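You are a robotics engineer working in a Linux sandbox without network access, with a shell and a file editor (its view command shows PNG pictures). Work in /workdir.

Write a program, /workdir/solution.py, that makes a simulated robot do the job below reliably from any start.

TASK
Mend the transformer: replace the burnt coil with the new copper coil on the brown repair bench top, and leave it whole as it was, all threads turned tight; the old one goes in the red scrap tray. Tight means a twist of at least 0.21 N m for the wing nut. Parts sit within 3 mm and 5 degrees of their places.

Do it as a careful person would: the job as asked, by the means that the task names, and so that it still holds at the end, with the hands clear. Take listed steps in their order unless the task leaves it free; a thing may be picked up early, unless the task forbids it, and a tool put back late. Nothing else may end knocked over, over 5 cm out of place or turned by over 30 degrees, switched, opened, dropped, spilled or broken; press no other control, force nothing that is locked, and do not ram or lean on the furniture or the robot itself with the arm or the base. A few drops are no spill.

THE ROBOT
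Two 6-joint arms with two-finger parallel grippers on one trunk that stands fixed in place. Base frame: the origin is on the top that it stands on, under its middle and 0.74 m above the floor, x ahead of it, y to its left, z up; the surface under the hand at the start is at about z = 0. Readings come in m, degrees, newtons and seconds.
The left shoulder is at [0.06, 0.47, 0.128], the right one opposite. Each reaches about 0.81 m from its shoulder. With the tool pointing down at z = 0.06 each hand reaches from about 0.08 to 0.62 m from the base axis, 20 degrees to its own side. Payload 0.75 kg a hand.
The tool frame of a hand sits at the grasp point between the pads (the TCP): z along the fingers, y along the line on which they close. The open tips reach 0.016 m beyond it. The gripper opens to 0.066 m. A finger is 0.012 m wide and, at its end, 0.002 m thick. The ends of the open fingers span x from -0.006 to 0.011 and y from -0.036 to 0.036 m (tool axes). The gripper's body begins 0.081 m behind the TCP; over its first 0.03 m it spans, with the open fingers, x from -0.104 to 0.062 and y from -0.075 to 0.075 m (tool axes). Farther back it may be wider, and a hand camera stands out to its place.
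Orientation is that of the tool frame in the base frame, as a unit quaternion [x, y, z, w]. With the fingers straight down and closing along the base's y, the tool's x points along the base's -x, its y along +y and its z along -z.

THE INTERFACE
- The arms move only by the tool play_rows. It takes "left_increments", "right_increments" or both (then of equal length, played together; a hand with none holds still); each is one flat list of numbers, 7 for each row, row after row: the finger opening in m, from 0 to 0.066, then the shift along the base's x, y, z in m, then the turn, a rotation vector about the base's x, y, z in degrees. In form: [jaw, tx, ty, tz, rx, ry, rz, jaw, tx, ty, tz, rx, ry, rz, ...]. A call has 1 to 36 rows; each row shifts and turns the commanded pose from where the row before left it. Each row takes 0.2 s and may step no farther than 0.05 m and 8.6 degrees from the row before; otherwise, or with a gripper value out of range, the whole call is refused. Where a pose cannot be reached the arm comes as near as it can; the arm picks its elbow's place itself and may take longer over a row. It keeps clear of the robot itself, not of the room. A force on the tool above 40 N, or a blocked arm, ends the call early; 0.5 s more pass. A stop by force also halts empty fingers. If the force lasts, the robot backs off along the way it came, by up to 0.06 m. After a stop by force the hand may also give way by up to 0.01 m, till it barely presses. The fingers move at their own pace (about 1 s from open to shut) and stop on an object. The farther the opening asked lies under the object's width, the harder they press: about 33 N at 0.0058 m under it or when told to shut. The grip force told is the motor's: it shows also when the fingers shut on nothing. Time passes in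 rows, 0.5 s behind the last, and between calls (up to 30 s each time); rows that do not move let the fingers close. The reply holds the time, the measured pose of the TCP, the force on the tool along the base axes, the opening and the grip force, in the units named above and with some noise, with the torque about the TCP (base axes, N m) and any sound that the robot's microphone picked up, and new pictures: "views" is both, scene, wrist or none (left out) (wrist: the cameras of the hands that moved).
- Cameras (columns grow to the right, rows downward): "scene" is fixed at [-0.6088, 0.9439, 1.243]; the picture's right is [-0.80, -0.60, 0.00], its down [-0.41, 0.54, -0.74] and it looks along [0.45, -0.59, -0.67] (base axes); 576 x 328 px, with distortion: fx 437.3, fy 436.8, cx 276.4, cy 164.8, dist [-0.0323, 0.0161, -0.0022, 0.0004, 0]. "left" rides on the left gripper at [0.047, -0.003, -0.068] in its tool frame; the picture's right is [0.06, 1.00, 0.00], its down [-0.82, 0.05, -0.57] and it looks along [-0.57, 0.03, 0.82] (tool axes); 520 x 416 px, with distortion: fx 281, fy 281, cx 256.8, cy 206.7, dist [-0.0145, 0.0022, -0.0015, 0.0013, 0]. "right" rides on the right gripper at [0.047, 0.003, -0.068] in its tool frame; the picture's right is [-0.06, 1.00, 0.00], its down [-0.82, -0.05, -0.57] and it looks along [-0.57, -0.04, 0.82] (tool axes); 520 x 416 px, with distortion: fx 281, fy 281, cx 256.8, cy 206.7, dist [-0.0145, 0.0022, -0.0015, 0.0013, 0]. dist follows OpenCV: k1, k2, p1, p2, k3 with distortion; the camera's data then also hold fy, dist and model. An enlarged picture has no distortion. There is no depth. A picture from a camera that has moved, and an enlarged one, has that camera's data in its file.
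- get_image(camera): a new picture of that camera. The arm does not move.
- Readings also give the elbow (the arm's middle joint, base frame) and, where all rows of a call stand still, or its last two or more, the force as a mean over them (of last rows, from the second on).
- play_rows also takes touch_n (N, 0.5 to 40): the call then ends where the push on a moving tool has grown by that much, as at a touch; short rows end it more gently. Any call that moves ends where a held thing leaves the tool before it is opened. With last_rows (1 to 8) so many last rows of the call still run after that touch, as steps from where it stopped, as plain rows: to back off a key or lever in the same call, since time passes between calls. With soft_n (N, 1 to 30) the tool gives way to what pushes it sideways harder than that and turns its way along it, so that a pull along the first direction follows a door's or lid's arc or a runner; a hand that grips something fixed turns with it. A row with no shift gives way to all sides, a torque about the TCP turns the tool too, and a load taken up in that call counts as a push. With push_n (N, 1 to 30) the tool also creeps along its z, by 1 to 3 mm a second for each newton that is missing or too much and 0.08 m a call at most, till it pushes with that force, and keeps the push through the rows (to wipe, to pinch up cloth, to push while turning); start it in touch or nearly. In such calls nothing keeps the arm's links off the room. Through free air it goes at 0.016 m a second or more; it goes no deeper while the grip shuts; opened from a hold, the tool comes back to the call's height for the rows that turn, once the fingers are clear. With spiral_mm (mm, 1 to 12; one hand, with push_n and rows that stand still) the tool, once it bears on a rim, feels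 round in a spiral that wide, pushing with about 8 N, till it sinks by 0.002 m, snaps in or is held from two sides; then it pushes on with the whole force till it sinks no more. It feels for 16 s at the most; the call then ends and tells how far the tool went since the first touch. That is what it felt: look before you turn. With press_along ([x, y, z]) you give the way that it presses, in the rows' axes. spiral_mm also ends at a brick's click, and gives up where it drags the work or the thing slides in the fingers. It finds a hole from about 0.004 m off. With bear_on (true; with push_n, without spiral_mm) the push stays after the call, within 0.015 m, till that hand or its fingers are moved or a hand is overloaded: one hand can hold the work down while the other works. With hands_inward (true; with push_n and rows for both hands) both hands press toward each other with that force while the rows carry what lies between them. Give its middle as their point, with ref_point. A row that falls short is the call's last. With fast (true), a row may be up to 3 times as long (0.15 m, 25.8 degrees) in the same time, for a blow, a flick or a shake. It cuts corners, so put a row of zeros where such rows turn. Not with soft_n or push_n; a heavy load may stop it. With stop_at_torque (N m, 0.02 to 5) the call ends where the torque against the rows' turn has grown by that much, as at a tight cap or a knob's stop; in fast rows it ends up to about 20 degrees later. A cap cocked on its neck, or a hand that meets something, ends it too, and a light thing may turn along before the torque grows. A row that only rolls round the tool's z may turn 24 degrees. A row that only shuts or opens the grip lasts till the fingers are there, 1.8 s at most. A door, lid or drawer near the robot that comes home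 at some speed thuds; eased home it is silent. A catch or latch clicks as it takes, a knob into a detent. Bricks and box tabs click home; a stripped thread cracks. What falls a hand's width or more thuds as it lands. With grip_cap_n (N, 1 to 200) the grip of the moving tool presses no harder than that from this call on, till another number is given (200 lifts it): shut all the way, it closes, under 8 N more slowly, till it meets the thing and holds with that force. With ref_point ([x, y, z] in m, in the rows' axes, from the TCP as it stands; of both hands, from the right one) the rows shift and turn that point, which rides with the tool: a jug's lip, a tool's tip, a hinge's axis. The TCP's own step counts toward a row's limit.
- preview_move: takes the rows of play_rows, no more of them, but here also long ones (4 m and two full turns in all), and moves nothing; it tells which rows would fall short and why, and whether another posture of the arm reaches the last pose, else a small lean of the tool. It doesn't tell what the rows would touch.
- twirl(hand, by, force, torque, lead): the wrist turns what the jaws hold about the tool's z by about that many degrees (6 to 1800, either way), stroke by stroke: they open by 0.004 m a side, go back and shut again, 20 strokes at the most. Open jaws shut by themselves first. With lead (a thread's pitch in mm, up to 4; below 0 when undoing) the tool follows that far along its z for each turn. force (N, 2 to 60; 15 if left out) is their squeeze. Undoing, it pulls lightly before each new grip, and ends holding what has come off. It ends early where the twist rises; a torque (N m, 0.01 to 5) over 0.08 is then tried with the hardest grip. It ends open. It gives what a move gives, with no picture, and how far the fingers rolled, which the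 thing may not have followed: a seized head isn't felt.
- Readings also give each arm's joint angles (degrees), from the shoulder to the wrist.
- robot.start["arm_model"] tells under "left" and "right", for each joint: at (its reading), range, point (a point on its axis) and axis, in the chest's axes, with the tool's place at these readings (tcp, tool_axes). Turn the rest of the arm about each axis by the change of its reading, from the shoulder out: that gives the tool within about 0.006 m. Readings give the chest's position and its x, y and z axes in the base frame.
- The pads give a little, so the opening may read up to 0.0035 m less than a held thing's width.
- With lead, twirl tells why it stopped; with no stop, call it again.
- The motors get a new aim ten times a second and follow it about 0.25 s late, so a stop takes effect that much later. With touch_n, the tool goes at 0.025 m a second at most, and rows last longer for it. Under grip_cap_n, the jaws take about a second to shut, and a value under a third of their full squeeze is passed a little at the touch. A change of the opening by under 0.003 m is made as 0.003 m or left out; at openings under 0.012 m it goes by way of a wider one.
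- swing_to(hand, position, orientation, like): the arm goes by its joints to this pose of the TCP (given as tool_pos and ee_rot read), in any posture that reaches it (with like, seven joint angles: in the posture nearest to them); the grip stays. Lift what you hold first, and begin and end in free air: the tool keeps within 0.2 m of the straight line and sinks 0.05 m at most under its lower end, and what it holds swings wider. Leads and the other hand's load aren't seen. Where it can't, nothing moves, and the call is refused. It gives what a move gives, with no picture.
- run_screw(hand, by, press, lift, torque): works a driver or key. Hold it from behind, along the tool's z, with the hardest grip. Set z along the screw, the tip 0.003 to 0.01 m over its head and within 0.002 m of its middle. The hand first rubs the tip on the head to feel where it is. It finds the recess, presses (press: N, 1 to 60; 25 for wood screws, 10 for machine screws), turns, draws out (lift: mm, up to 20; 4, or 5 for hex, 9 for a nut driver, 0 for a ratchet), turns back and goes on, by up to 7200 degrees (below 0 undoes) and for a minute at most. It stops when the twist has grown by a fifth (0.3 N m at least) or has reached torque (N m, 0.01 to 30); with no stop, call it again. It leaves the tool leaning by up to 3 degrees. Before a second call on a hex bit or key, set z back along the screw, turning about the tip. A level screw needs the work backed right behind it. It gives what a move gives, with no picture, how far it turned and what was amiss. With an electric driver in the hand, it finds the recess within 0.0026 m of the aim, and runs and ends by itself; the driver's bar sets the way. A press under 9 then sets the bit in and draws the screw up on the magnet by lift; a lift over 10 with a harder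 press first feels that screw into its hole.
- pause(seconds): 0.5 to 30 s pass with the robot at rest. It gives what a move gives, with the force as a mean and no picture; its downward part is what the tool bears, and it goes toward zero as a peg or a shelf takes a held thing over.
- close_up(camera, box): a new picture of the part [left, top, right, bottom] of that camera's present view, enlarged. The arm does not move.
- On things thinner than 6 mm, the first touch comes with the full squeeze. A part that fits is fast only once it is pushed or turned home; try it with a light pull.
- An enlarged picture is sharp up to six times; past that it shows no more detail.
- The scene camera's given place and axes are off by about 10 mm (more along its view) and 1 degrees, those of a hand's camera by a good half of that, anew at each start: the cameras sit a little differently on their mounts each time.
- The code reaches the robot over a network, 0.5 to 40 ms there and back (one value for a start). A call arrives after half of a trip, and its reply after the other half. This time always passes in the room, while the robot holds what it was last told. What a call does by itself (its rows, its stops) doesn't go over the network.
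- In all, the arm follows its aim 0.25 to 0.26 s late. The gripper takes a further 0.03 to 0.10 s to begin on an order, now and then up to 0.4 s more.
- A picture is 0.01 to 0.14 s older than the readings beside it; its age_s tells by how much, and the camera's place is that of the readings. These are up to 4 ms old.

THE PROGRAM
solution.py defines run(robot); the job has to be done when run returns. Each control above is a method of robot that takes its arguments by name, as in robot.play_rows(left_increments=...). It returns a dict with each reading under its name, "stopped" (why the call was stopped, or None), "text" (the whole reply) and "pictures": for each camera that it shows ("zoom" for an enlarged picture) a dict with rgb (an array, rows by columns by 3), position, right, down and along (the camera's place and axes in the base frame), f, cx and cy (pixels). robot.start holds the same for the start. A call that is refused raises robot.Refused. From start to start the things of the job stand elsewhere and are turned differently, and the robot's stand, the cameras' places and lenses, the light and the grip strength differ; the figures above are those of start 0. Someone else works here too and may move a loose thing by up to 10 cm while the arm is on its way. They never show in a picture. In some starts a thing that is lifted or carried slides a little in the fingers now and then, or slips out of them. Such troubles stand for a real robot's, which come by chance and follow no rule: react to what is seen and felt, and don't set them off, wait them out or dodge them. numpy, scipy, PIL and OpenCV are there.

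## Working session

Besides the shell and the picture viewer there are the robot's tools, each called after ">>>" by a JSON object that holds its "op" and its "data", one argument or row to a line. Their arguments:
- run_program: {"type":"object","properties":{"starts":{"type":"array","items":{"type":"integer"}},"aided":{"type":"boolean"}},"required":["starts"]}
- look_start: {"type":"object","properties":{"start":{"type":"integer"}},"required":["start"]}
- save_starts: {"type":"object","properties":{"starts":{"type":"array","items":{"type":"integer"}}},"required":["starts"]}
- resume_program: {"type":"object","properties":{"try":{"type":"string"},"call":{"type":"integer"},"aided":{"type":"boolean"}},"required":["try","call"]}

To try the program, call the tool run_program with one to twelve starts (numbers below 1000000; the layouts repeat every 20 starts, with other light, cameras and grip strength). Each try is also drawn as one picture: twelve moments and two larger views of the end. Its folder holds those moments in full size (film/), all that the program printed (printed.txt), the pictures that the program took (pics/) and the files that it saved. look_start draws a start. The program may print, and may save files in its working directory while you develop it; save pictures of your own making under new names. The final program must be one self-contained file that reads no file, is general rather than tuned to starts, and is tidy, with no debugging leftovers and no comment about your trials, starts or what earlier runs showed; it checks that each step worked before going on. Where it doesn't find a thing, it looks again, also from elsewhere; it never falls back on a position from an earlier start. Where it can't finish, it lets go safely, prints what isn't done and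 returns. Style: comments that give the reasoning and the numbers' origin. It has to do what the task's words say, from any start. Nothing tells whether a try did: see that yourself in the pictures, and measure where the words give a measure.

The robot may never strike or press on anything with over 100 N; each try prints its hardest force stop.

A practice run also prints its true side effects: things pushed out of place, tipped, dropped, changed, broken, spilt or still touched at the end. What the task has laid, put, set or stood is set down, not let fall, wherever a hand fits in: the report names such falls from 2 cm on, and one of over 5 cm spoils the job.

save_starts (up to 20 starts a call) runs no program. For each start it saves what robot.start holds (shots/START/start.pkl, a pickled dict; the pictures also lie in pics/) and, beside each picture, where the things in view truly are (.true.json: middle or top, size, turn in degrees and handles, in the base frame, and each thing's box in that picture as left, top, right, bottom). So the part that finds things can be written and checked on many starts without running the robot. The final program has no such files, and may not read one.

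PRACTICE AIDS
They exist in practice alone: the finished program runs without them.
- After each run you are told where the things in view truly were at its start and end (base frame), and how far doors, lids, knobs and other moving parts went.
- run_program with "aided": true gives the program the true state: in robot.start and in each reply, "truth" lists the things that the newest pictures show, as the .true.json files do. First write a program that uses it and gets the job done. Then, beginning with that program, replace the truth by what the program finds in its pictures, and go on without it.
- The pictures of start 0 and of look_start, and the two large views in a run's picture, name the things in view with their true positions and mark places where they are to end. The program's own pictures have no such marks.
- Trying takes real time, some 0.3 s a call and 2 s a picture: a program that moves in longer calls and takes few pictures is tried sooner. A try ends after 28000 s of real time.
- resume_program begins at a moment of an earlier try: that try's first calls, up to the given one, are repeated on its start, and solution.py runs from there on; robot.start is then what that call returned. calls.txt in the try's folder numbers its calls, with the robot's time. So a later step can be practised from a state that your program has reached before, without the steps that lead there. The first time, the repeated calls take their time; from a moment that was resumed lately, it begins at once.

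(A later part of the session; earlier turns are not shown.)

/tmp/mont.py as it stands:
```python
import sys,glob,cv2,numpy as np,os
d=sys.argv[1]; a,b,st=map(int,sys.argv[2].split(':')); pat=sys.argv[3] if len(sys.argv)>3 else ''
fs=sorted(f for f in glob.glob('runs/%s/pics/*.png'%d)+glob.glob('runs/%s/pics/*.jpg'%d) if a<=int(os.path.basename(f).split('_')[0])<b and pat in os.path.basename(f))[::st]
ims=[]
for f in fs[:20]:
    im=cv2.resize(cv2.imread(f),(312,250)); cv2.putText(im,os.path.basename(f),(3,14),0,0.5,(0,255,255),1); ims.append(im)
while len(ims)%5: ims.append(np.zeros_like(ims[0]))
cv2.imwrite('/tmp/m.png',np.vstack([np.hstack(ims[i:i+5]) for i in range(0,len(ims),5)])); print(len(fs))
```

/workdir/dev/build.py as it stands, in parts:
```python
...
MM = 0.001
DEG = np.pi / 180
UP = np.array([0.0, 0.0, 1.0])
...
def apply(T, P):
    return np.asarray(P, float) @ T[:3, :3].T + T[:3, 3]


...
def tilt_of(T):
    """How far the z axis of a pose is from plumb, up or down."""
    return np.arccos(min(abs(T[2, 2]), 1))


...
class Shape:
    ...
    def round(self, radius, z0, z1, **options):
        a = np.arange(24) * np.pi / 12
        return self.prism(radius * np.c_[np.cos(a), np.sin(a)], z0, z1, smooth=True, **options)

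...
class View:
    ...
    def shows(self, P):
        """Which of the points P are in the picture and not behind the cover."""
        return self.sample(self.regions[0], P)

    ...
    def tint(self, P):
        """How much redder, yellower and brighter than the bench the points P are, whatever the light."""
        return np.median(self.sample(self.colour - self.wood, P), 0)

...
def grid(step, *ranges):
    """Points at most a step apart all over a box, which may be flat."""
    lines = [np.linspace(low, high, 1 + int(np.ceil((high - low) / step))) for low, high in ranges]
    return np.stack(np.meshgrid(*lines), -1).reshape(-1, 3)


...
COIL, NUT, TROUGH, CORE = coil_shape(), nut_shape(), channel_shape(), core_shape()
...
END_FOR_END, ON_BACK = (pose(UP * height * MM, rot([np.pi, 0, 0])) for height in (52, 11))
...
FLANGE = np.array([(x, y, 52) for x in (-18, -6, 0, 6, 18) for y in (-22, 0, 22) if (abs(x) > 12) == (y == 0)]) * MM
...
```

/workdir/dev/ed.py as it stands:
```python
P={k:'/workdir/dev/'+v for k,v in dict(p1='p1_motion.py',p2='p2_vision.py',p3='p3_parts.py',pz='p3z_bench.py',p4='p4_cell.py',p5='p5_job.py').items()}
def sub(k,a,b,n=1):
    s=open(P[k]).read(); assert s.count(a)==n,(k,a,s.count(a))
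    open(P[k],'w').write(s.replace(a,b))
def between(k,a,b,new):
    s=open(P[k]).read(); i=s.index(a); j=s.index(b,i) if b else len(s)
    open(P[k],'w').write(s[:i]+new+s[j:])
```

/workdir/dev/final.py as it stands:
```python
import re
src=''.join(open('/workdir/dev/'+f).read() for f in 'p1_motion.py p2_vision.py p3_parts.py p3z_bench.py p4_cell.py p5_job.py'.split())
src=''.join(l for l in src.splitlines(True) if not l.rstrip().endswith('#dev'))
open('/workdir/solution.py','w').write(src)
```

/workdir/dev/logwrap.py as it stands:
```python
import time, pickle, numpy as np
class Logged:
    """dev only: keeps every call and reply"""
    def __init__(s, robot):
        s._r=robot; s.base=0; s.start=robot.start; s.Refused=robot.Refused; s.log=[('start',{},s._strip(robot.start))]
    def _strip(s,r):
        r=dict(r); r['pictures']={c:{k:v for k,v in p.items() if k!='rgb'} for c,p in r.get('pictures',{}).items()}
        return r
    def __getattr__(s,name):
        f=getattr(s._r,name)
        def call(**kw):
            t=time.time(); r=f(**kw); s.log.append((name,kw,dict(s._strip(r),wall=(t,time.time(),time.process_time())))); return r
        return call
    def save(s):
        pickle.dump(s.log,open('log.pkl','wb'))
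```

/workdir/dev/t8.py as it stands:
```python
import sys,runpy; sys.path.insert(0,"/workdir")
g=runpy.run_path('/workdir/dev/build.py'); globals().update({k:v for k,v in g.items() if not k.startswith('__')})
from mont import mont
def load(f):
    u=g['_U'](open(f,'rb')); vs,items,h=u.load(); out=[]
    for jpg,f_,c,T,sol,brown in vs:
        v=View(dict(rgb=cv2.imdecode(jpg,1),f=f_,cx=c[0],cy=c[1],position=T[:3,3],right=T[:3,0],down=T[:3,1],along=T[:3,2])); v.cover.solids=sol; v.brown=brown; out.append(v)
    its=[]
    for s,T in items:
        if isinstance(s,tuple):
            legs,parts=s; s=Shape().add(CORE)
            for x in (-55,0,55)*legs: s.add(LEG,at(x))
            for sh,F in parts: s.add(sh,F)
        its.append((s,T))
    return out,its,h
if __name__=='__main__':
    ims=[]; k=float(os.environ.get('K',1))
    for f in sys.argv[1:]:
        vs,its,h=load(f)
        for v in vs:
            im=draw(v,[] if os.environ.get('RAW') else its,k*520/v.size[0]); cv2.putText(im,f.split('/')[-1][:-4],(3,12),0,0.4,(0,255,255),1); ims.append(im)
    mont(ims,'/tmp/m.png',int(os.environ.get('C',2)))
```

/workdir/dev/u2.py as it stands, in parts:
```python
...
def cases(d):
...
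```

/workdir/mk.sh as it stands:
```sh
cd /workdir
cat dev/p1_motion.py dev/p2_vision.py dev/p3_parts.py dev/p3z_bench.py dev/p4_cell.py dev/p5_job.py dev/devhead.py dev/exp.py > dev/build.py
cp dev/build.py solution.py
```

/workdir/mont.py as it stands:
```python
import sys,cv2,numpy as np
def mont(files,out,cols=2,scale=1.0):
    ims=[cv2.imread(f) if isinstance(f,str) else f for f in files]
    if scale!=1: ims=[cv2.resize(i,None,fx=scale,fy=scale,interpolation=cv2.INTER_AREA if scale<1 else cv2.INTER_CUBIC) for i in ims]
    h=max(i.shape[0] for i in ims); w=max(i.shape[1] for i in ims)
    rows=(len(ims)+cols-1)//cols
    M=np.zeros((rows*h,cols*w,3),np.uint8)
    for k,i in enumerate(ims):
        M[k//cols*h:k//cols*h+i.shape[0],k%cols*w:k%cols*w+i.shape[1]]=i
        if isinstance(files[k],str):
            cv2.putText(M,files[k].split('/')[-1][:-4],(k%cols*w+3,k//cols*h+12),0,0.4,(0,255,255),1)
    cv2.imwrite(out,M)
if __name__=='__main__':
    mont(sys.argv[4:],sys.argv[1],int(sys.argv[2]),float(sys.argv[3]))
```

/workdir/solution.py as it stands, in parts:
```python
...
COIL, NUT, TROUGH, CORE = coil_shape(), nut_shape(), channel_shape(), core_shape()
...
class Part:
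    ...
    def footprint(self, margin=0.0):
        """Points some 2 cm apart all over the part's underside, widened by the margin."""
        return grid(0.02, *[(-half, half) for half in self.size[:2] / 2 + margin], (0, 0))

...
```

```bash
cd /workdir/runs; ls 072_start1/v0*search.pkl 072_start12/v05*search.pkl 072_start14/v08*search.pkl; C=3 K=0.62 python3 ../dev/t8.py 072_start1/v0475_search.pkl 072_start1/v0487_search.pkl 072_start12/v0521_search.pkl 072_start14/v0800_search.pkl 2>&1 | tail -3; grep -E "^\[4[678][0-9] " 072_start1/notes.txt | grep -v fly | cut -c1-170; grep found 072_start1/notes.txt
```

```text
072_start1/v0345_search.pkl
072_start1/v0409_search.pkl
072_start1/v0436_search.pkl
072_start1/v0476_search.pkl
072_start1/v0487_search.pkl
072_start1/v0513_search.pkl
072_start1/v0555_search.pkl
072_start1/v0597_search.pkl
072_start1/v0640_search.pkl
072_start1/v0665_search.pkl
072_start1/v0718_search.pkl
072_start1/v0761_search.pkl
072_start1/v0770_search.pkl
072_start1/v0779_search.pkl
072_start1/v0821_search.pkl
072_start1/v0830_search.pkl
072_start1/v0839_search.pkl
072_start12/v0521_search.pkl
072_start14/v0800_search.pkl
    u=g['_U'](open(f,'rb')); vs,items,h=u.load(); out=[]
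              ~~~~^^^^^^^^
FileNotFoundError: [Errno 2] No such file or directory: '072_start1/v0475_search.pkl'
[466 686] strangers [[0.089, 0.337, 0.003], [0.223, -0.313, 0.003], [0.066, -0.361, 0.003]]
[476 718]    spot burnt coil 0.62 n198 [ 115.8   328.6    25.62 -114.34  -15.68  109.89] [0.45]
[487 746]    spot burnt coil 0.62 n246 [ 208.68 -225.84   68.92 -143.63 -103.51   -3.79] [0.63]
[487 746] LOCATED burnt coil False [ 208.68 -225.84   68.92 -103.77  144.      4.52] was [226.31  92.73 142.17  -0.34  -1.6  -89.98]
[487 746] NO PLAN [123.46 128.87 149.23 230.19 287.01 448.78 547.69 687.77]
[488 746] plan burnt coil #0 64.0 right [0.04 0.11 0.  ] twist 15 tilt 15 lean 169
[92 157] found scrap tray [285.16 288.6    0.     0.     0.    90.31]
[92 157] found new coil [ 208.86 -194.84    0.      0.      0.    161.99]
```

```bash
cd /workdir/runs; C=3 K=0.62 python3 ../dev/t8.py 072_start1/v0476_search.pkl 072_start1/v0487_search.pkl 072_start12/v0521_search.pkl 072_start14/v0800_search.pkl 2>&1 | tail -3
```

```text
(no output)
```

View /tmp/m.png

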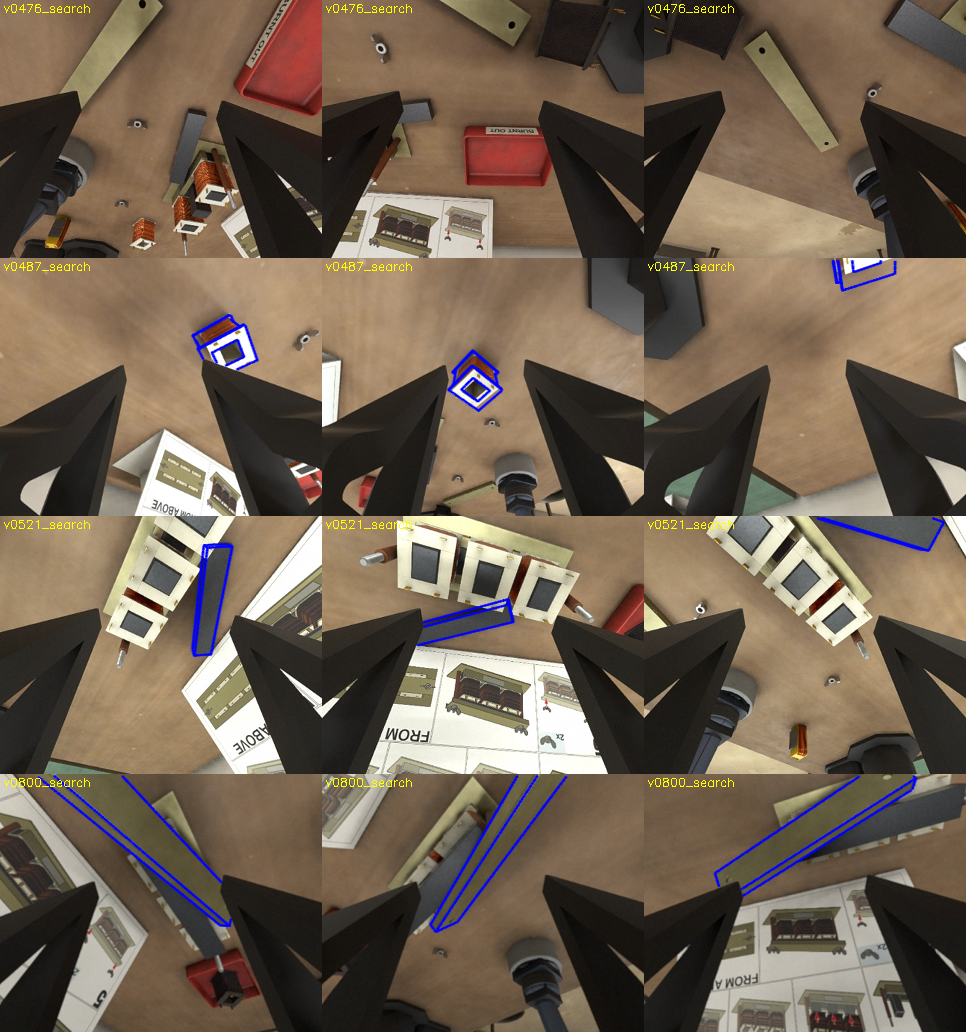

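```bash
cd /workdir; cat > /tmp/u6.py <<'EOF'
import sys; sys.path.insert(0,'/workdir/dev')
from u2 import *
def job(a):
    f,name=a
    try: vs,its,h=load(f)
    except Exception as e: return None
    if not its or its[0][0] is not COIL: return None
    T=its[0][1]; out=[]
    lying=tilt_of(T)>45*DEG
    for v in vs:
        P=apply(T,np.outer([12,19,26,33,40],UP)*MM)+UP*0.022 if lying else apply(T if T[2,2]>0 else T@END_FOR_END,FLANGE)
        if v.shows(P).mean()>0.8: out.append(np.round(v.tint(P),2).tolist())
    return '%s %s %s %s'%(name[:5],'lying' if lying else 'up   ',f[5:-11],out)
A=[]
for d in sorted(glob.glob('runs/0[4-7]*')):
    if not os.path.exists(d+'/notes.txt'): continue
    for l in open(d+'/notes.txt'):
        m=re.match(r'\[(\d+) .*LOCATED (\w+ coil)',l)
        if m and os.path.exists(d+'/v%04d_search.pkl'%int(m.group(1))): A.append((d+'/v%04d_search.pkl'%int(m.group(1)),m.group(2)))
from multiprocessing import Pool
with Pool(2) as p: R=sorted(x for x in p.map(job,A) if x)
print('\n'.join(x[:130] for x in R))
EOF
python3 /tmp/u6.py 2>&1 | awk 'NR%2==1' | head -70
```

```text
burnt lying 048_start0/v0431 [[-0.029999999329447746, -0.1599999964237213, -1.0800000429153442], [-0.019999999552965164, -0.119999
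burnt lying 056_start14/v0422 [[-0.029999999329447746, -0.17000000178813934, -1.2300000190734863], [-0.03999999910593033, -0.15000
burnt lying 057_start14/v0011 [[-0.029999999329447746, -0.17000000178813934, -1.2100000381469727], [-0.03999999910593033, -0.15999
burnt lying 067_start14/v0011 [[-0.009999999776482582, -0.17000000178813934, -1.2400000095367432], [-0.029999999329447746, -0.1599
burnt lying 072_start14/v0461 [[-0.019999999552965164, -0.17000000178813934, -1.2400000095367432], [-0.05000000074505806, -0.15999
burnt up    041_start25/v0453 [[-0.07000000029802322, -0.12999999523162842, -0.8299999833106995], [-0.07999999821186066, -0.119999
burnt up    041_start25/v0539 [[-0.07000000029802322, -0.14000000059604645, -0.8700000047683716], [-0.09000000357627869, -0.119999
burnt up    046_start10/v0419 [[-0.07000000029802322, -0.14000000059604645, -0.949999988079071], [-0.05999999865889549, -0.1299999
burnt up    046_start16/v0435 [[-0.07999999821186066, -0.12999999523162842, -0.7799999713897705], [-0.07999999821186066, -0.119999
burnt up    046_start7/v0451 [[-0.07999999821186066, -0.14000000059604645, -0.7300000190734863], [-0.07000000029802322, -0.1400000
burnt up    048_start19/v0433 [[-0.05999999865889549, -0.11999999731779099, -1.0099999904632568], [-0.07000000029802322, -0.129999
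burnt up    048_start5/v0464 [[-0.07000000029802322, -0.12999999523162842, -0.75], [-0.07000000029802322, -0.11999999731779099, -0
burnt up    068_start16/v0407 [[-0.09000000357627869, -0.14000000059604645, -0.7599999904632568], [-0.07999999821186066, -0.119999
burnt up    068_start7/v0410 [[-0.07000000029802322, -0.12999999523162842, -0.8299999833106995], [-0.05999999865889549, -0.1000000
burnt up    072_start1/v0513 [[-0.17000000178813934, -0.14000000059604645, 0.5600000023841858], [-0.18000000715255737, -0.14000000
burnt up    072_start1/v0597 [[-0.17000000178813934, -0.14000000059604645, 0.5699999928474426], [-0.17000000178813934, -0.12999999
burnt up    072_start1/v0665 [[-0.17000000178813934, -0.12999999523162842, 0.5400000214576721], [-0.17000000178813934, -0.12999999
burnt up    072_start18/v0417 [[-0.07999999821186066, -0.14000000059604645, -0.699999988079071], [-0.07999999821186066, -0.1500000
burnt up    072_start5/v0465 [[-0.05999999865889549, -0.12999999523162842, -0.7699999809265137], [-0.07000000029802322, -0.1099999
new c lying 044_start1/v0132 [[0.5, 0.4699999988079071, -0.44999998807907104], [0.5400000214576721, 0.47999998927116394, -0.400000
new c lying 044_start13/v0118 [[0.550000011920929, 0.5799999833106995, -0.47999998927116394], [0.5600000023841858, 0.5600000023841
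new c lying 044_start14/v0165 [[0.6299999952316284, 0.6000000238418579, -0.47999998927116394], [0.6200000047683716, 0.610000014305
new c lying 044_start5/v0120 [[0.18000000715255737, 0.07999999821186066, -0.14000000059604645], [-0.0, 0.05000000074505806, 0.0900
new c lying 044_start8/v0121 [[0.49000000953674316, 0.4000000059604645, -0.49000000953674316], [0.2199999988079071, 0.070000000298
new c lying 044_start8/v0439 [[-0.07999999821186066, -0.03999999910593033, 0.05999999865889549]]
new c lying 044_start8/v0488 [[0.1599999964237213, 0.07000000029802322, -0.07000000029802322], [-0.03999999910593033, -0.090000003
new c lying 048_start0/v0483 [[0.3400000035762787, 0.20999999344348907, -0.18000000715255737], [0.3700000047683716, 0.400000005960
new c lying 048_start0/v0531 [[0.20000000298023224, 0.11999999731779099, 0.009999999776482582], [0.33000001311302185, 0.2199999988
new c lying 048_start0/v0605 [[0.28999999165534973, 0.20000000298023224, -0.11999999731779099], [0.3100000023841858, 0.30000001192
new c lying 048_start0/v0709 [[0.3499999940395355, 0.20999999344348907, -0.18000000715255737], [0.3400000035762787, 0.300000011920
new c lying 048_start0/v0841 [[0.30000001192092896, 0.18000000715255737, -0.1599999964237213], [0.3700000047683716, 0.360000014305
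new c lying 048_start19/v0499 []
new c lying 072_start3/v0501 [[0.5299999713897705, 0.4399999976158142, -0.4399999976158142], [0.4399999976158142, 0.40000000596046
new c up    041_start22/v0449 [[-0.20000000298023224, -0.18000000715255737, 0.6499999761581421], [-0.18000000715255737, -0.1500000
new c up    044_start13/v0176 [[-0.1599999964237213, -0.10999999940395355, 0.23999999463558197], [-0.1599999964237213, -0.10999999
new c up    044_start14/v0263 [[-0.17000000178813934, -0.11999999731779099, 0.47999998927116394], [-0.1599999964237213, -0.1199999
new c up    044_start2/v0189 [[-0.1899999976158142, -0.17000000178813934, 0.6200000047683716], [-0.20000000298023224, -0.180000007
new c up    046_start10/v0482 [[-0.1599999964237213, -0.12999999523162842, 0.38999998569488525], [-0.15000000596046448, -0.1299999
new c up    046_start12/v0446 [[-0.15000000596046448, -0.10999999940395355, 0.4000000059604645], [-0.15000000596046448, -0.1299999
new c up    046_start16/v0495 [[-0.18000000715255737, -0.14000000059604645, 0.6700000166893005], [-0.1599999964237213, -0.12999999
new c up    046_start7/v0510 [[-0.1599999964237213, -0.14000000059604645, 0.5400000214576721], [-0.18000000715255737, -0.129999995
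new c up    048_start11/v0715 [[-0.17000000178813934, -0.1599999964237213, 0.699999988079071], [-0.17000000178813934, -0.129999995
new c up    048_start5/v0527 [[-0.3100000023841858, -0.25999999046325684, 0.6800000071525574], [-0.2800000011920929, -0.1800000071
new c up    051_start117/v0440 [[-0.17000000178813934, -0.1899999976158142, 0.49000000953674316]]
new c up    056_start6/v0529 [[-0.1599999964237213, -0.12999999523162842, 0.46000000834465027], [-0.15000000596046448, -0.10000000
new c up    068_start2/v0548 [[-0.17000000178813934, -0.15000000596046448, 0.5400000214576721], [-0.17000000178813934, -0.12999999
new c up    072_start12/v0451 [[-0.17000000178813934, -0.18000000715255737, 0.6000000238418579], [-0.1599999964237213, -0.14000000
new c up    072_start14/v0622 [[-0.17000000178813934, -0.12999999523162842, 0.6800000071525574], [-0.1599999964237213, -0.11999999
new c up    072_start5/v0528 [[-0.25, -0.12999999523162842, 0.6299999952316284], [-0.28999999165534973, -0.20000000298023224, 0.49
```

```bash
cd /workdir; cat > /tmp/e1.py <<'EOF'
from ed import *
between('p5', "        # The tray and copper wire are clearly redder than the bench; a sound flange is paler.", "    @staticmethod\n    def upset", """        # The tray and copper wire are clearly redder than the bench, a sound flange paler, a burnt coil far darker.
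        if part is self.tray:
            return view.tint(apply(T, 0.5 * part.footprint()))[0] > 0.2
        if part.shape is NUT:
            return True
        lies = tilt_of(T) > 45 * DEG
        wire = apply(T, np.outer([12, 19, 26, 33, 40], UP) * MM) + UP * 0.022
        red, yellow, bright = view.tint(wire if lies else apply(T if T[2, 2] > 0 else T @ END_FOR_END, FLANGE))
        if part is self.burnt:
            return bright < -0.3 and red < 0.15
        return red > 0.15 if lies else bright > 0.1 and yellow < 0.1

""")
EOF
cd dev; PYTHONPATH=. python3 /tmp/e1.py; cd ..; sh mk.sh; cp dev/old/r052/solution.py solution.py; time python3 dev/u2.py runs/056_* runs/068_start{2,5,7,9,12,16} runs/051_start124 runs/072_start{1,12,14,18,5,3,9} 2>&1 | cut -c1-110 > /tmp/reg.txt; grep -c same /tmp/reg.txt; grep -v same /tmp/reg.txt
```

```text
65
056_start1/v0435 burnt coil: NONE (28s)
056_start11/v0345 clamp channel: DIFF 19 mm 80 deg z 85 up 1.00 (9s)
056_start14/v0413 burnt coil: NONE (12s)
056_start17/v0350 clamp channel: DIFF 8 mm 179 deg z -1 up -1.00 (15s)
056_start6/v0343 clamp channel: DIFF 7 mm 174 deg z -3 up -1.00 (15s)
056_start6/v0373 laminated bar: DIFF 54 mm 11 deg z -28 up 0.96 (23s)
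068_start2/v0727 clamp channel: DIFF 1 mm 173 deg z -12 up -0.99 (22s)
068_start5/v0328 clamp channel: NEW z 86 up 1.00 off seat [ 0.  1. -1.] (1s)
068_start5/v0395 clamp channel: DIFF 24 mm 0 deg z 87 up 1.00 (10s)
068_start5/v0436 clamp channel: NEW z 87 up 1.00 off seat [ 0.  2. -0.] (1s)
068_start7/v0344 clamp channel: DIFF 7 mm 170 deg z -1 up -1.00 (13s)
068_start7/v0506 new coil: DIFF 6 mm 8 deg z 1 up 1.00 (7s)
068_start7/v0642 clamp channel: DIFF 7 mm 178 deg z -1 up -1.00 (15s)
068_start7/v0667 clamp channel: DIFF 8 mm 178 deg z -1 up -1.00 (15s)
068_start7/v0693 clamp channel: DIFF 6 mm 179 deg z -1 up -1.00 (14s)
068_start7/v0719 clamp channel: DIFF 6 mm 178 deg z -1 up -1.00 (15s)
068_start7/v0746 clamp channel: DIFF 6 mm 177 deg z -2 up -1.00 (15s)
068_start7/v0774 clamp channel: DIFF 6 mm 178 deg z -1 up -1.00 (16s)
068_start7/v0798 clamp channel: DIFF 7 mm 175 deg z -2 up -1.00 (16s)
068_start7/v0828 clamp channel: DIFF 6 mm 178 deg z -1 up -1.00 (16s)
068_start7/v0851 clamp channel: DIFF 7 mm 179 deg z -1 up -1.00 (15s)
068_start7/v0873 clamp channel: DIFF 7 mm 175 deg z -2 up -1.00 (16s)
068_start7/v0896 clamp channel: DIFF 7 mm 178 deg z -2 up -1.00 (14s)
068_start9/v0345 clamp channel: NEW z 87 up 1.00 off seat [-0.  0.  0.] (1s)
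068_start12/v0334 clamp channel: NEW z 86 up 1.00 off seat [ 1. -0. -1.] (1s)
068_start16/v0347 clamp channel: DIFF 4 mm 171 deg z -2 up -1.00 (15s)
072_start1/v0409 laminated bar: DIFF 12 mm 11 deg z -4 up 0.99 (13s)
072_start1/v0436 burnt coil: NONE (29s)
072_start1/v0513 burnt coil: DIFF 4 mm 96 deg z -2 up -0.10 (27s)
072_start1/v0555 burnt coil: DIFF 2 mm 90 deg z 5 up -0.01 (27s)
072_start1/v0597 burnt coil: DIFF 4 mm 90 deg z 4 up -0.01 (27s)
072_start1/v0640 burnt coil: DIFF 2 mm 90 deg z 6 up -0.01 (27s)
072_start1/v0665 burnt coil: DIFF 2 mm 92 deg z 5 up -0.05 (26s)
072_start1/v0718 new coil: NONE (12s)
072_start14/v0452 burnt coil: NONE (10s)
072_start18/v0608 clamp channel: NONE (14s)
real	9m3.074s
user	17m32.875s
sys	0m8.765s
```

```bash
cd /workdir; cat > /tmp/u6.py <<'EOF'
import sys; sys.path.insert(0,'/workdir/dev')
from u2 import *
Q=grid(12,(-18,18),(-20,20),(6,46))*MM
def job(a):
    f,name=a
    try: vs,its,h=load(f)
    except Exception as e: return None
    if not its or its[0][0] is not COIL: return None
    T=its[0][1]; out=[]
    if '072_start1/' in f and int(f.split('/v')[-1][:4])>480: name='new c'
    for v in vs:
        P=apply(T,Q)
        if v.shows(P).mean()>0.6: out.append(v.tint(P))
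    return name[:5],np.array(out).reshape(-1,3),f
A=[]
for d in sorted(glob.glob('runs/0[4-7]*')):
    if not os.path.exists(d+'/notes.txt'): continue
    for l in open(d+'/notes.txt'):
        m=re.match(r'\[(\d+) .*LOCATED (\w+ coil)',l)
        if m and os.path.exists(d+'/v%04d_search.pkl'%int(m.group(1))): A.append((d+'/v%04d_search.pkl'%int(m.group(1)),m.group(2)))
from multiprocessing import Pool
with Pool(2) as p: R=[x for x in p.map(job,A) if x]
for n in ('burnt','new c'):
    X=np.vstack([r[1] for r in R if r[0]==n]); print(n,len(X)); print(np.percentile(X,[0,5,25,50,75,95,100],axis=0).T)
    print('pass',np.mean((X[:,2]<-0.5)&(X[:,0]<0.1)))
EOF
python3 /tmp/u6.py; grep -E "^\[3(6[0-9]|7[0-9]|8[0-9]) " runs/056_start6/notes.txt | grep -v fly | cut -c1-170; grep -E "^\[(59[5-9]|6[0-2][0-9]) " runs/072_start18/notes.txt | grep -v fly | cut -c1-170 | head -12
```

```text
burnt 94
[[-0.1  -0.1  -0.08 -0.07 -0.04 -0.03 -0.02]
 [-0.19 -0.17 -0.16 -0.14 -0.13 -0.12 -0.1 ]
 [-1.34 -1.29 -1.19 -1.   -0.88 -0.74 -0.61]]
pass 1.0
new c 178
[[-0.3  -0.18 -0.16 -0.14  0.4   0.53  0.59]
 [-0.24 -0.14 -0.13 -0.1   0.33  0.48  0.59]
 [-0.82 -0.48 -0.27  0.17  0.44  0.56  0.69]]
pass 0.0056179775280898875
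[362 538] DROP laminated bar core frame [-68.18 -15.24 138.59  -0.08  -0.69  -0.11]
[364 541] GRIP 0.0358 0.2
[364 541] MISHAP Missing lay_aside ['laminated bar']
[373 555]    spot laminated bar 0.94 n174 [ 81.2  107.26  16.87   0.79  -3.56  90.27] [0.92]
[373 555]    spot laminated bar 0.97 n174 [ 79.5  104.32   7.05   5.2    7.74  90.96] [0.92]
[373 555]    spot laminated bar 0.70 n169 [ 78.79 109.42  16.21  65.86  81.68  57.89] [0.66]
[373 555] LOCATED laminated bar False [ 79.5  104.32   7.05  -7.69   5.17 -88.69] was [139.    81.28 142.63  -0.97  -1.16 -90.37]
[373 555] == checkpoint 05 call 373
[374 555] plan burnt coil #0 0.0 left  twist -12 tilt 0 lean 0 across -0 others [0.0, 110.1, -1.0, -1.0]
[378 572]    core 0.69 n915 [ 0.47  0.48 -0.06  0.04  0.35 -0.3 ]
[378 572]    see burnt coil 0.83 n1062 (1) [-0.32  0.51  0.03  0.36 -0.4   0.28] off seat [-0.5  -0.33  0.03  0.4   0.36  0.28]
[382 576]    core 0.67 n794 [-0.17 -0.33  0.06  0.12 -0.11 -0.08]
[382 576]    see burnt coil 0.79 n1226 (1) [-0.02 -0.09 -0.02 -0.09  0.04  0.06] off seat [-0.41 -0.34  0.01  0.36  0.27  0.34]
[385 581] gripped burnt coil None 0.0515 27.0 [ 0.1   0.06  0.24 -0.03  0.1  -0.1 ]
[386 585] lifted [ 0.63 -0.98 66.87 -0.02 -0.13  0.12] F [ 2.5 -7.6 -1. ]
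[388 585]    load 0.69 n1597 [-0.04 -0.07  0.19 -0.05 -0.04  0.04] in hand [-0.13  0.04  0.05 -0.04  0.02 -0.04]
[597 897] DROP clamp channel core frame [114.11  15.57 177.78 168.87 -30.36  37.89]
[599 900] GRIP 0.0426 0.1
[599 900] MISHAP Missing install ['clamp channel']
[608 915]    spot clamp channel 0.79 n101 [236.85 -74.43  14.18  64.01  58.36  78.58] []
[608 915]    spot clamp channel 0.81 n117 [239.42 -95.88  -3.75  50.95  79.54  50.9 ] []
[608 915]    spot clamp channel 0.74 n106 [ 238.45 -354.26  -22.62   22.25  -15.15  102.81] []
[608 915] strangers []
```

```bash
cd /workdir; cat > /tmp/e1.py <<'EOF'
from ed import *
between('p5', "        # The tray and copper wire are clearly redder than the bench, a sound", "    @staticmethod\n    def upset", """        if part is self.burnt:
            # It is little more than half as bright as the bench, whichever way it lies.
            red, _, bright = view.tint(apply(T, grid(12, (-18, 18), (-20, 20), (6, 46)) * MM))
            return bright < -0.5 and red < 0.1
        # The tray and copper wire are clearly redder than the bench; a sound flange is paler.
        if part is self.tray:
            return view.tint(apply(T, 0.5 * part.footprint()))[0] > 0.2
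        if part is self.new and tilt_of(T) > 45 * DEG:
            return view.tint(apply(T, np.outer([12, 19, 26, 33, 40], UP) * MM) + UP * 0.022)[0] > 0.15
        if part is self.new:
            _, yellow, bright = view.tint(apply(T if T[2, 2] > 0 else T @ END_FOR_END, FLANGE))
            return bright > 0.1 and yellow < 0.1
        return True

""")
sub('p5', "# It is little more than half as bright as the bench, whichever way it lies.", "# It is about half as bright as the bench or less, whichever way it lies.")
EOF
cd dev; PYTHONPATH=. python3 /tmp/e1.py; cd ..; sh mk.sh; cp dev/old/r052/solution.py solution.py; cat > /tmp/u7.py <<'EOF'
import sys; sys.path.insert(0,'/workdir/dev')
from u2 import *
from multiprocessing import Pool
C=[x for d in sorted(glob.glob('runs/04[68]_*')+glob.glob('runs/056_*')+glob.glob('runs/068_*')+glob.glob('runs/072_*')) for x in cases(d) if x[1]=='burnt coil']
with Pool(2) as p:
    for s in p.imap(one,C): print(s,flush=True)
EOF
timeout 570 python3 /tmp/u7.py | cut -c1-100
```

```text
runs/046_start0/v0443_search.pkl ERR AttributeError("'Part' object has no attribute 'moved'")
runs/046_start10/v0419_search.pkl ERR AttributeError("'Part' object has no attribute 'moved'")
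046_start12/v0429 burnt coil: same z 4 up 1.00 (6s)
runs/046_start16/v0435_search.pkl ERR AttributeError("'Part' object has no attribute 'moved'")
runs/046_start3/v0429_search.pkl ERR AttributeError("'Part' object has no attribute 'moved'")
runs/046_start7/v0451_search.pkl ERR AttributeError("'Part' object has no attribute 'moved'")
048_start0/v0431 burnt coil: same z 5 up 0.01 (9s)
runs/048_start11/v0437_search.pkl ERR AttributeError("'Part' object has no attribute 'moved'")
runs/048_start19/v0433_search.pkl ERR AttributeError("'Part' object has no attribute 'moved'")
runs/048_start2/v0422_search.pkl ERR AttributeError("'Part' object has no attribute 'moved'")
runs/048_start5/v0464_search.pkl ERR AttributeError("'Part' object has no attribute 'moved'")
056_start1/v0435 burnt coil: NONE (25s)
056_start1/v0536 burnt coil: same z -2 up -0.00 (3s)
056_start14/v0413 burnt coil: NONE (11s)
056_start17/v0440 burnt coil: same z 58 up 0.82 (1s)
056_start6/v0401 burnt coil: same z 79 up 0.00 (10s)
068_start16/v0407 burnt coil: same z 25 up 1.00 (1s)
068_start2/v0415 burnt coil: same z 58 up 0.82 (1s)
068_start7/v0410 burnt coil: same z 57 up 0.82 (1s)
072_start1/v0436 burnt coil: NONE (24s)
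072_start1/v0513 burnt coil: NONE (23s)
072_start1/v0555 burnt coil: NONE (23s)
072_start1/v0597 burnt coil: NONE (23s)
072_start1/v0640 burnt coil: NONE (23s)
072_start1/v0665 burnt coil: NONE (22s)
072_start12/v0425 burnt coil: same z 4 up 1.00 (6s)
072_start14/v0452 burnt coil: NONE (10s)
072_start14/v0490 burnt coil: same z -0 up 0.01 (25s)
072_start18/v0417 burnt coil: same z 3 up 1.00 (5s)
072_start3/v0441 burnt coil: same z 1 up 1.00 (21s)
072_start5/v0465 burnt coil: same z 25 up 1.00 (16s)
072_start9/v0438 burnt coil: same z 26 up 1.00 (1s)
```

```bash
cd /workdir; python3 dev/final.py; python3 dev/lint.py; wc -l solution.py; awk 'length>120' solution.py | wc -l; grep -nE "note\(|keep\(|snap\(|#dev|open\(|truth|pickle|/workdir" solution.py; python3 -c "import solution"; md5sum solution.py; sed -n 1,100p solution.py; diff <(cat dev/old/r052/solution.py) solution.py | grep -c '^[<>]'
```

```text
undefined x top
undefined y top
unused turn dip
unused mask nudge
unused cut cost
unused R cost
unused x rounded
unused y rounded
unused radius rounded
unused step grid
unused half hand_points
unused roll ends
unused arc route
unused low route
unused hand best_way
unused grip best_way
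unused goal grip_options
unused part grips
unused T grips
unused goal grips
unused tools pushes
unused later pushes
unused spread find_core
unused azimuth circle
unused radius circle
unused twist circle
unused labels strangers
unused channel shade
unused P shade
unused top perched
unused turns perched
unused lead stroke
stored, never read set()
unknown attrs {'Refused', 'args', 'equations', 'stop', 'start'}
bad call 571 np.where(self.inside(uv, 0), d, 0.8)
bad call 610 np.where((mid > left) & (mid >= right), contrast ** 2 / (contrast ** 2 + 0.05 **
bad call 579 np.where(e[:, 12] > 0, face1 != face2, face1 | face2)
bad call 615 np.where(merit > 0, np.take_along_axis(offset, top, 1), 0)
bad call 446 np.where(np.abs(rate) < 1e-12, 1e-12, rate)
bad call 497 np.where(inside[..., None], np.round(uv), 0)
bad call 447 np.where(rate < 0, t, 0)
bad call 448 np.where(rate >= 0, t, 1)
2453 solution.py
0
60e4b37e2498c63400adc00f14206873  solution.py
"""Mend the transformer: swap its burnt coil for the new one.

The transformer is taken apart from the top (two wing nuts, clamp channel, laminated bar, burnt
coil), the burnt coil goes in the scrap tray, and the rest is built up again with the new coil.

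The parts have about 1 mm of play on their guides, while the arms' readings are off by millimetres
and degrees. So each hand steers by its own camera: models of the parts' edges are laid on the
pictures, and a Kalman filter keeps track of the errors of the arms and of the transformer's pose.
Each step is checked by sight or by feel. What has slipped or been moved is looked for, and the
step is done again from there.

Poses are 4 x 4 matrices in the base frame, in metres and radians, unless noted otherwise.
"""
from contextlib import suppress
from functools import cached_property, lru_cache
from itertools import product

import cv2
import numpy as np
from scipy import ndimage
from scipy.linalg import block_diag
from scipy.spatial import ConvexHull
from scipy.spatial.transform import Rotation as Rot

MM = 0.001
DEG = np.pi / 180
UP = np.array([0.0, 0.0, 1.0])
OPEN = 0.066                                    # the gripper's widest opening
ROW_UNITS = np.array([1, 1, 1, DEG, DEG, DEG])  # rows are given in metres and degrees
SHORT = 'out of reach'                          # a reply's words for a row that fell short


class Failed(Exception):
    """A step could not be made to work."""


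class Crooked(Exception):
    """A hand has a part, or has left it, in a way that it cannot go on from."""


class Missing(Exception):
    """A part is not where it was, or has slipped out of the hand."""


class Lost(Exception):
    """The transformer is not where it was."""


MISHAPS = Crooked, Missing, Lost
TROUBLES = Failed, np.linalg.LinAlgError, *MISHAPS


# ---------------------------------------------------------------- poses

def rot(v):
    return cv2.Rodrigues(np.asarray(v, float).reshape(3))[0]


def rz(a):
    return rot([0, 0, a])


def rotvec(R):
    return Rot.from_matrix(R[:3, :3]).as_rotvec()


def pose(p=(0, 0, 0), R=None):
    T = np.eye(4)
    T[:3, 3] = p
    if R is not None:
        T[:3, :3] = R[:3, :3]
    return T


def inv(T):
    return pose(-T[:3, :3].T @ T[:3, 3], T[:3, :3].T)


def apply(T, P):
    return np.asarray(P, float) @ T[:3, :3].T + T[:3, 3]


def yaw_of(T):
    return np.arctan2(T[1, 0], T[0, 0])


def heading_of(T):
    """Which way a tool's camera looks, told by the line on which the fingers close."""
    return np.arctan2(-T[0, 1], T[1, 1])


def tilt_of(T):
    """How far the z axis of a pose is from plumb, up or down."""
    return np.arccos(min(abs(T[2, 2]), 1))


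def wrap(a, period=2 * np.pi):
    return (a + period / 2) % period - period / 2


264
```

```bash
cd /workdir; mkdir -p dev/old/r073; cp solution.py dev/p[1-5]*.py dev/old/r073/; df -h /workdir | tail -1
```

```text
/dev/vda        252G   15G   67G  18% /
```

>>> {"op": "run_program", "data": {
  "starts": [300,301,302,303,304,305,306]
}}

```text
start 300: the program ran to its end; ended at 1265 s after 909 calls; force stops 0; side effects: none; picture: runs/073_start300/film.png
truly, at the start (base frame, m): copper coil middle [0.155, 0.015, 0.056], turned -90.0 degrees; copper coil middle [0.03, -0.209, 0.03], turned -157.0 degrees; copper coil middle [0.155, -0.095, 0.056], turned -90.0 degrees; clamp channel middle [0.155, -0.04, 0.093], turned -90.0 degrees; wing nut middle [0.155, 0.046, 0.107], turned -90.0 degrees; wing nut middle [0.155, -0.126, 0.107], turned -90.0 degrees; burnt coil middle [0.155, -0.04, 0.056], turned -90.0 degrees; red scrap tray top [0.185, 0.235, 0.004], turned -90.0 degrees; leaflet middle [0.392, -0.134, 0.133], turned -88.0 degrees; red scrap tray middle [0.185, 0.235, 0.015], turned -90.0 degrees; transformer core middle [0.155, -0.04, 0.057], turned -90.0 degrees
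truly, at the end (base frame, m): copper coil middle [0.155, 0.015, 0.056], turned -90.0 degrees; copper coil middle [0.155, -0.04, 0.056], turned -90.0 degrees; copper coil middle [0.155, -0.095, 0.056], turned -90.0 degrees; clamp channel middle [0.155, -0.039, 0.093], turned -90.0 degrees; wing nut middle [0.155, 0.046, 0.107], turned 54.0 degrees; wing nut middle [0.155, -0.126, 0.107], turned 45.0 degrees; burnt coil middle [0.187, 0.238, 0.034], turned -60.0 degrees; red scrap tray top [0.185, 0.235, 0.004], turned -90.0 degrees; red scrap tray middle [0.185, 0.235, 0.015], turned -90.0 degrees; transformer core middle [0.155, -0.04, 0.057], turned -90.0 degrees; leaflet middle [0.392, -0.134, 0.133], turned -88.0 degrees; yellow wound tooth middle [-0.115, -0.3, 0.034], turned -84.0 degrees
The transformer is mended and the burnt coil is in the scrap tray.

start 301: the program ran to its end; ended at 1171 s after 884 calls; force stops 0; side effects: none; picture: runs/073_start301/film.png
truly, at the start (base frame, m): copper coil middle [0.255, 0.065, 0.056], turned -90.0 degrees; copper coil middle [0.2, -0.216, 0.03], turned -18.0 degrees; copper coil middle [0.255, -0.045, 0.056], turned -90.0 degrees; laminated bar middle [0.255, 0.01, 0.088], turned -90.0 degrees; clamp channel middle [0.255, 0.01, 0.093], turned -90.0 degrees; wing nut middle [0.255, 0.096, 0.107], turned -90.0 degrees; wing nut middle [0.255, -0.076, 0.107], turned -90.0 degrees; burnt coil middle [0.255, 0.01, 0.056], turned -90.0 degrees; red scrap tray top [0.285, 0.285, 0.004], turned -90.0 degrees; transformer core middle [0.255, 0.01, 0.057], turned -90.0 degrees; red scrap tray middle [0.285, 0.285, 0.015], turned -90.0 degrees; leaflet middle [0.508, 0.052, 0.133],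 turned -94.0 degrees
truly, at the end (base frame, m): copper coil middle [0.255, 0.065, 0.056], turned -90.0 degrees; copper coil middle [0.255, 0.01, 0.056], turned 90.0 degrees; copper coil middle [0.255, -0.045, 0.056], turned -90.0 degrees; laminated bar middle [0.254, 0.011, 0.088], turned -90.0 degrees; clamp channel middle [0.254, 0.009, 0.093], turned -90.0 degrees; wing nut middle [0.255, 0.096, 0.107], turned -140.0 degrees; wing nut middle [0.255, -0.076, 0.107], turned 51.0 degrees; burnt coil middle [0.285, 0.286, 0.034], turned -38.0 degrees; red scrap tray top [0.285, 0.285, 0.004], turned -90.0 degrees; yellow wound tooth middle [-0.015, -0.25, 0.034], turned -84.0 degrees; red scrap tray middle [0.285, 0.285, 0.015], turned -90.0 degrees; transformer core middle [0.255, 0.01, 0.057], turned -90.0 degrees
The transformer is mended and the burnt coil is in the scrap tray.

start 302: the program ran to its end; ended at 1230 s after 909 calls; force stops 0; side effects: none; picture: runs/073_start302/film.png
truly, at the start (base frame, m): copper coil middle [0.155, 0.015, 0.056], turned -90.0 degrees; copper coil middle [0.077, -0.316, 0.03], turned -48.0 degrees; copper coil middle [0.155, -0.095, 0.056], turned -90.0 degrees; clamp channel middle [0.155, -0.04, 0.093], turned -90.0 degrees; wing nut middle [0.155, 0.046, 0.107], turned -90.0 degrees; wing nut middle [0.155, -0.126, 0.107], turned -90.0 degrees; burnt coil middle [0.155, -0.04, 0.056], turned -90.0 degrees; red scrap tray top [0.185, 0.235, 0.004], turned -90.0 degrees; leaflet middle [0.4, -0.2, 0.133], turned -76.0 degrees; transformer core middle [0.155, -0.04, 0.057], turned -90.0 degrees; red scrap tray middle [0.185, 0.235, 0.015], turned -90.0 degrees
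truly, at the end (base frame, m): copper coil middle [0.155, 0.015, 0.056], turned -90.0 degrees; copper coil middle [0.155, -0.04, 0.056], turned -90.0 degrees; copper coil middle [0.155, -0.095, 0.056], turned -90.0 degrees; clamp channel middle [0.155, -0.04, 0.093], turned -90.0 degrees; wing nut middle [0.155, 0.046, 0.107], turned -138.0 degrees; wing nut middle [0.155, -0.126, 0.107], turned 40.0 degrees; burnt coil middle [0.189, 0.234, 0.034], turned -61.0 degrees; red scrap tray top [0.185, 0.235, 0.004], turned -90.0 degrees; red scrap tray middle [0.185, 0.235, 0.015], turned -90.0 degrees; leaflet middle [0.4, -0.2, 0.133], turned -76.0 degrees; transformer core middle [0.155, -0.04, 0.057], turned -90.0 degrees; yellow wound tooth middle [-0.115, -0.3, 0.034], turned -84.0 degrees
The transformer is mended and the burnt coil is in the scrap tray.

start 303: the program ran to its end; ended at 1167 s after 859 calls; force stops 0; side effects: none; picture: runs/073_start303/film.png
truly, at the start (base frame, m): copper coil middle [0.155, 0.015, 0.056], turned -90.0 degrees; copper coil middle [0.052, -0.159, 0.03], turned -130.0 degrees; copper coil middle [0.155, -0.095, 0.056], turned -90.0 degrees; clamp channel middle [0.155, -0.04, 0.093], turned -90.0 degrees; wing nut middle [0.155, 0.046, 0.107], turned -90.0 degrees; wing nut middle [0.155, -0.126, 0.107], turned -90.0 degrees; burnt coil middle [0.155, -0.04, 0.056], turned -90.0 degrees; red scrap tray top [0.185, 0.235, 0.004], turned -90.0 degrees; leaflet middle [0.406, -0.135, 0.133], turned -106.0 degrees; transformer core middle [0.155, -0.04, 0.057], turned -90.0 degrees; red scrap tray middle [0.185, 0.235, 0.015], turned -90.0 degrees
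truly, at the end (base frame, m): copper coil middle [0.155, 0.015, 0.056], turned -90.0 degrees; copper coil middle [0.155, -0.04, 0.056], turned -90.0 degrees; copper coil middle [0.155, -0.095, 0.056], turned -90.0 degrees; clamp channel middle [0.155, -0.04, 0.093], turned -90.0 degrees; wing nut middle [0.155, 0.046, 0.107], turned -157.0 degrees; wing nut middle [0.155, -0.126, 0.107], turned -16.0 degrees; burnt coil middle [0.183, 0.235, 0.034], turned -62.0 degrees; red scrap tray middle [0.185, 0.235, 0.015], turned -90.0 degrees; transformer core middle [0.155, -0.04, 0.057], turned -90.0 degrees; yellow wound tooth middle [-0.115, -0.3, 0.034], turned -84.0 degrees; leaflet middle [0.406, -0.135, 0.133], turned -106.0 degrees
The transformer is mended and the burnt coil is in the scrap tray.

start 304: the program ran to its end; ended at 1205 s after 890 calls; force stops 0; side effects: none; picture: runs/073_start304/film.png
truly, at the start (base frame, m): copper coil middle [0.105, -0.035, 0.056], turned -90.0 degrees; copper coil middle [0.122, -0.266, 0.03], turned 55.0 degrees; copper coil middle [0.105, -0.145, 0.056], turned -90.0 degrees; laminated bar middle [0.105, -0.09, 0.088], turned -90.0 degrees; clamp channel middle [0.105, -0.09, 0.093], turned -90.0 degrees; wing nut middle [0.105, -0.004, 0.107], turned -90.0 degrees; wing nut middle [0.105, -0.176, 0.107], turned -90.0 degrees; burnt coil middle [0.105, -0.09, 0.056], turned -90.0 degrees; red scrap tray top [0.135, 0.185, 0.004], turned -90.0 degrees; leaflet middle [0.305, -0.274, 0.133], turned -100.0 degrees; transformer core middle [0.105, -0.09, 0.057], turned -90.0 degrees
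truly, at the end (base frame, m): copper coil middle [0.105, -0.035, 0.056], turned -90.0 degrees; copper coil middle [0.105, -0.09, 0.056], turned 90.0 degrees; copper coil middle [0.105, -0.145, 0.056], turned -90.0 degrees; laminated bar middle [0.104, -0.089, 0.088], turned -90.0 degrees; clamp channel middle [0.105, -0.091, 0.093], turned -90.0 degrees; wing nut middle [0.105, -0.004, 0.107], turned 35.0 degrees; wing nut middle [0.105, -0.176, 0.107], turned 35.0 degrees; burnt coil middle [0.137, 0.185, 0.034], turned -75.0 degrees; red scrap tray top [0.135, 0.185, 0.004], turned -90.0 degrees; leaflet middle [0.305, -0.274, 0.133], turned -100.0 degrees; red scrap tray middle [0.135, 0.185, 0.015], turned -90.0 degrees; transformer core middle [0.105, -0.09, 0.057], turned -90.0 degrees; yellow wound tooth middle [-0.165, -0.35, 0.034], turned -84.0 degrees
The transformer is mended and the burnt coil is in the scrap tray.

start 305: the program ran to its end; ended at 1234 s after 910 calls; force stops 0; side effects: none; picture: runs/073_start305/film.png
truly, at the start (base frame, m): copper coil middle [0.205, 0.065, 0.056], turned -90.0 degrees; copper coil middle [0.317, -0.06, 0.03], turned -166.0 degrees; copper coil middle [0.205, -0.045, 0.056], turned -90.0 degrees; clamp channel middle [0.205, 0.01, 0.093], turned -90.0 degrees; wing nut middle [0.205, 0.096, 0.107], turned -90.0 degrees; wing nut middle [0.205, -0.076, 0.107], turned -90.0 degrees; burnt coil middle [0.205, 0.01, 0.056], turned -90.0 degrees; red scrap tray top [0.235, 0.285, 0.004], turned -90.0 degrees; transformer core middle [0.205, 0.01, 0.057], turned -90.0 degrees; leaflet middle [0.482, -0.03, 0.133], turned -83.0 degrees; red scrap tray middle [0.235, 0.285, 0.015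], turned -90.0 degrees
truly, at the end (base frame, m): copper coil middle [0.205, 0.065, 0.056], turned -90.0 degrees; copper coil middle [0.205, 0.01, 0.056], turned 90.0 degrees; copper coil middle [0.205, -0.045, 0.056], turned -90.0 degrees; clamp channel middle [0.206, 0.009, 0.093], turned -90.0 degrees; wing nut middle [0.205, 0.096, 0.107], turned -158.0 degrees; wing nut middle [0.205, -0.076, 0.107], turned 57.0 degrees; burnt coil middle [0.232, 0.286, 0.034], turned -49.0 degrees; red scrap tray middle [0.235, 0.285, 0.015], turned -90.0 degrees; yellow wound tooth middle [-0.065, -0.25, 0.034], turned -84.0 degrees; transformer core middle [0.205, 0.01, 0.057], turned -90.0 degrees; leaflet middle [0.482, -0.03, 0.133], turned -83.0 degrees
The transformer is mended and the burnt coil is in the scrap tray.

start 306: the program ran to its end; ended at 1197 s after 869 calls; force stops 0; side effects: none; picture: runs/073_start306/film.png
truly, at the start (base frame, m): copper coil middle [0.155, 0.065, 0.056], turned -90.0 degrees; copper coil middle [0.107, -0.167, 0.03], turned 116.0 degrees; copper coil middle [0.155, -0.045, 0.056], turned -90.0 degrees; clamp channel middle [0.155, 0.01, 0.093], turned -90.0 degrees; wing nut middle [0.155, 0.096, 0.107], turned -90.0 degrees; wing nut middle [0.155, -0.076, 0.107], turned -90.0 degrees; burnt coil middle [0.155, 0.01, 0.056], turned -90.0 degrees; red scrap tray top [0.185, 0.285, 0.004], turned -90.0 degrees; red scrap tray middle [0.185, 0.285, 0.015], turned -90.0 degrees; transformer core middle [0.155, 0.01, 0.057], turned -90.0 degrees; leaflet middle [0.366, -0.168, 0.133], turned -102.0 degrees
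truly, at the end (base frame, m): copper coil middle [0.155, 0.065, 0.056], turned -90.0 degrees; copper coil middle [0.155, 0.01, 0.056], turned 90.0 degrees; copper coil middle [0.155, -0.045, 0.056], turned -90.0 degrees; clamp channel middle [0.155, 0.01, 0.093], turned -90.0 degrees; wing nut middle [0.155, 0.096, 0.107], turned -151.0 degrees; wing nut middle [0.155, -0.076, 0.107], turned 36.0 degrees; burnt coil middle [0.181, 0.291, 0.034], turned -56.0 degrees; red scrap tray top [0.185, 0.285, 0.004], turned -90.0 degrees; red scrap tray middle [0.185, 0.285, 0.015], turned -90.0 degrees; leaflet middle [0.366, -0.168, 0.133], turned -102.0 degrees; yellow wound tooth middle [-0.115, -0.25, 0.034], turned -84.0 degrees; transformer core middle [0.155, 0.01, 0.057], turned -90.0 degrees
The transformer is mended and the burnt coil is in the scrap tray.
```

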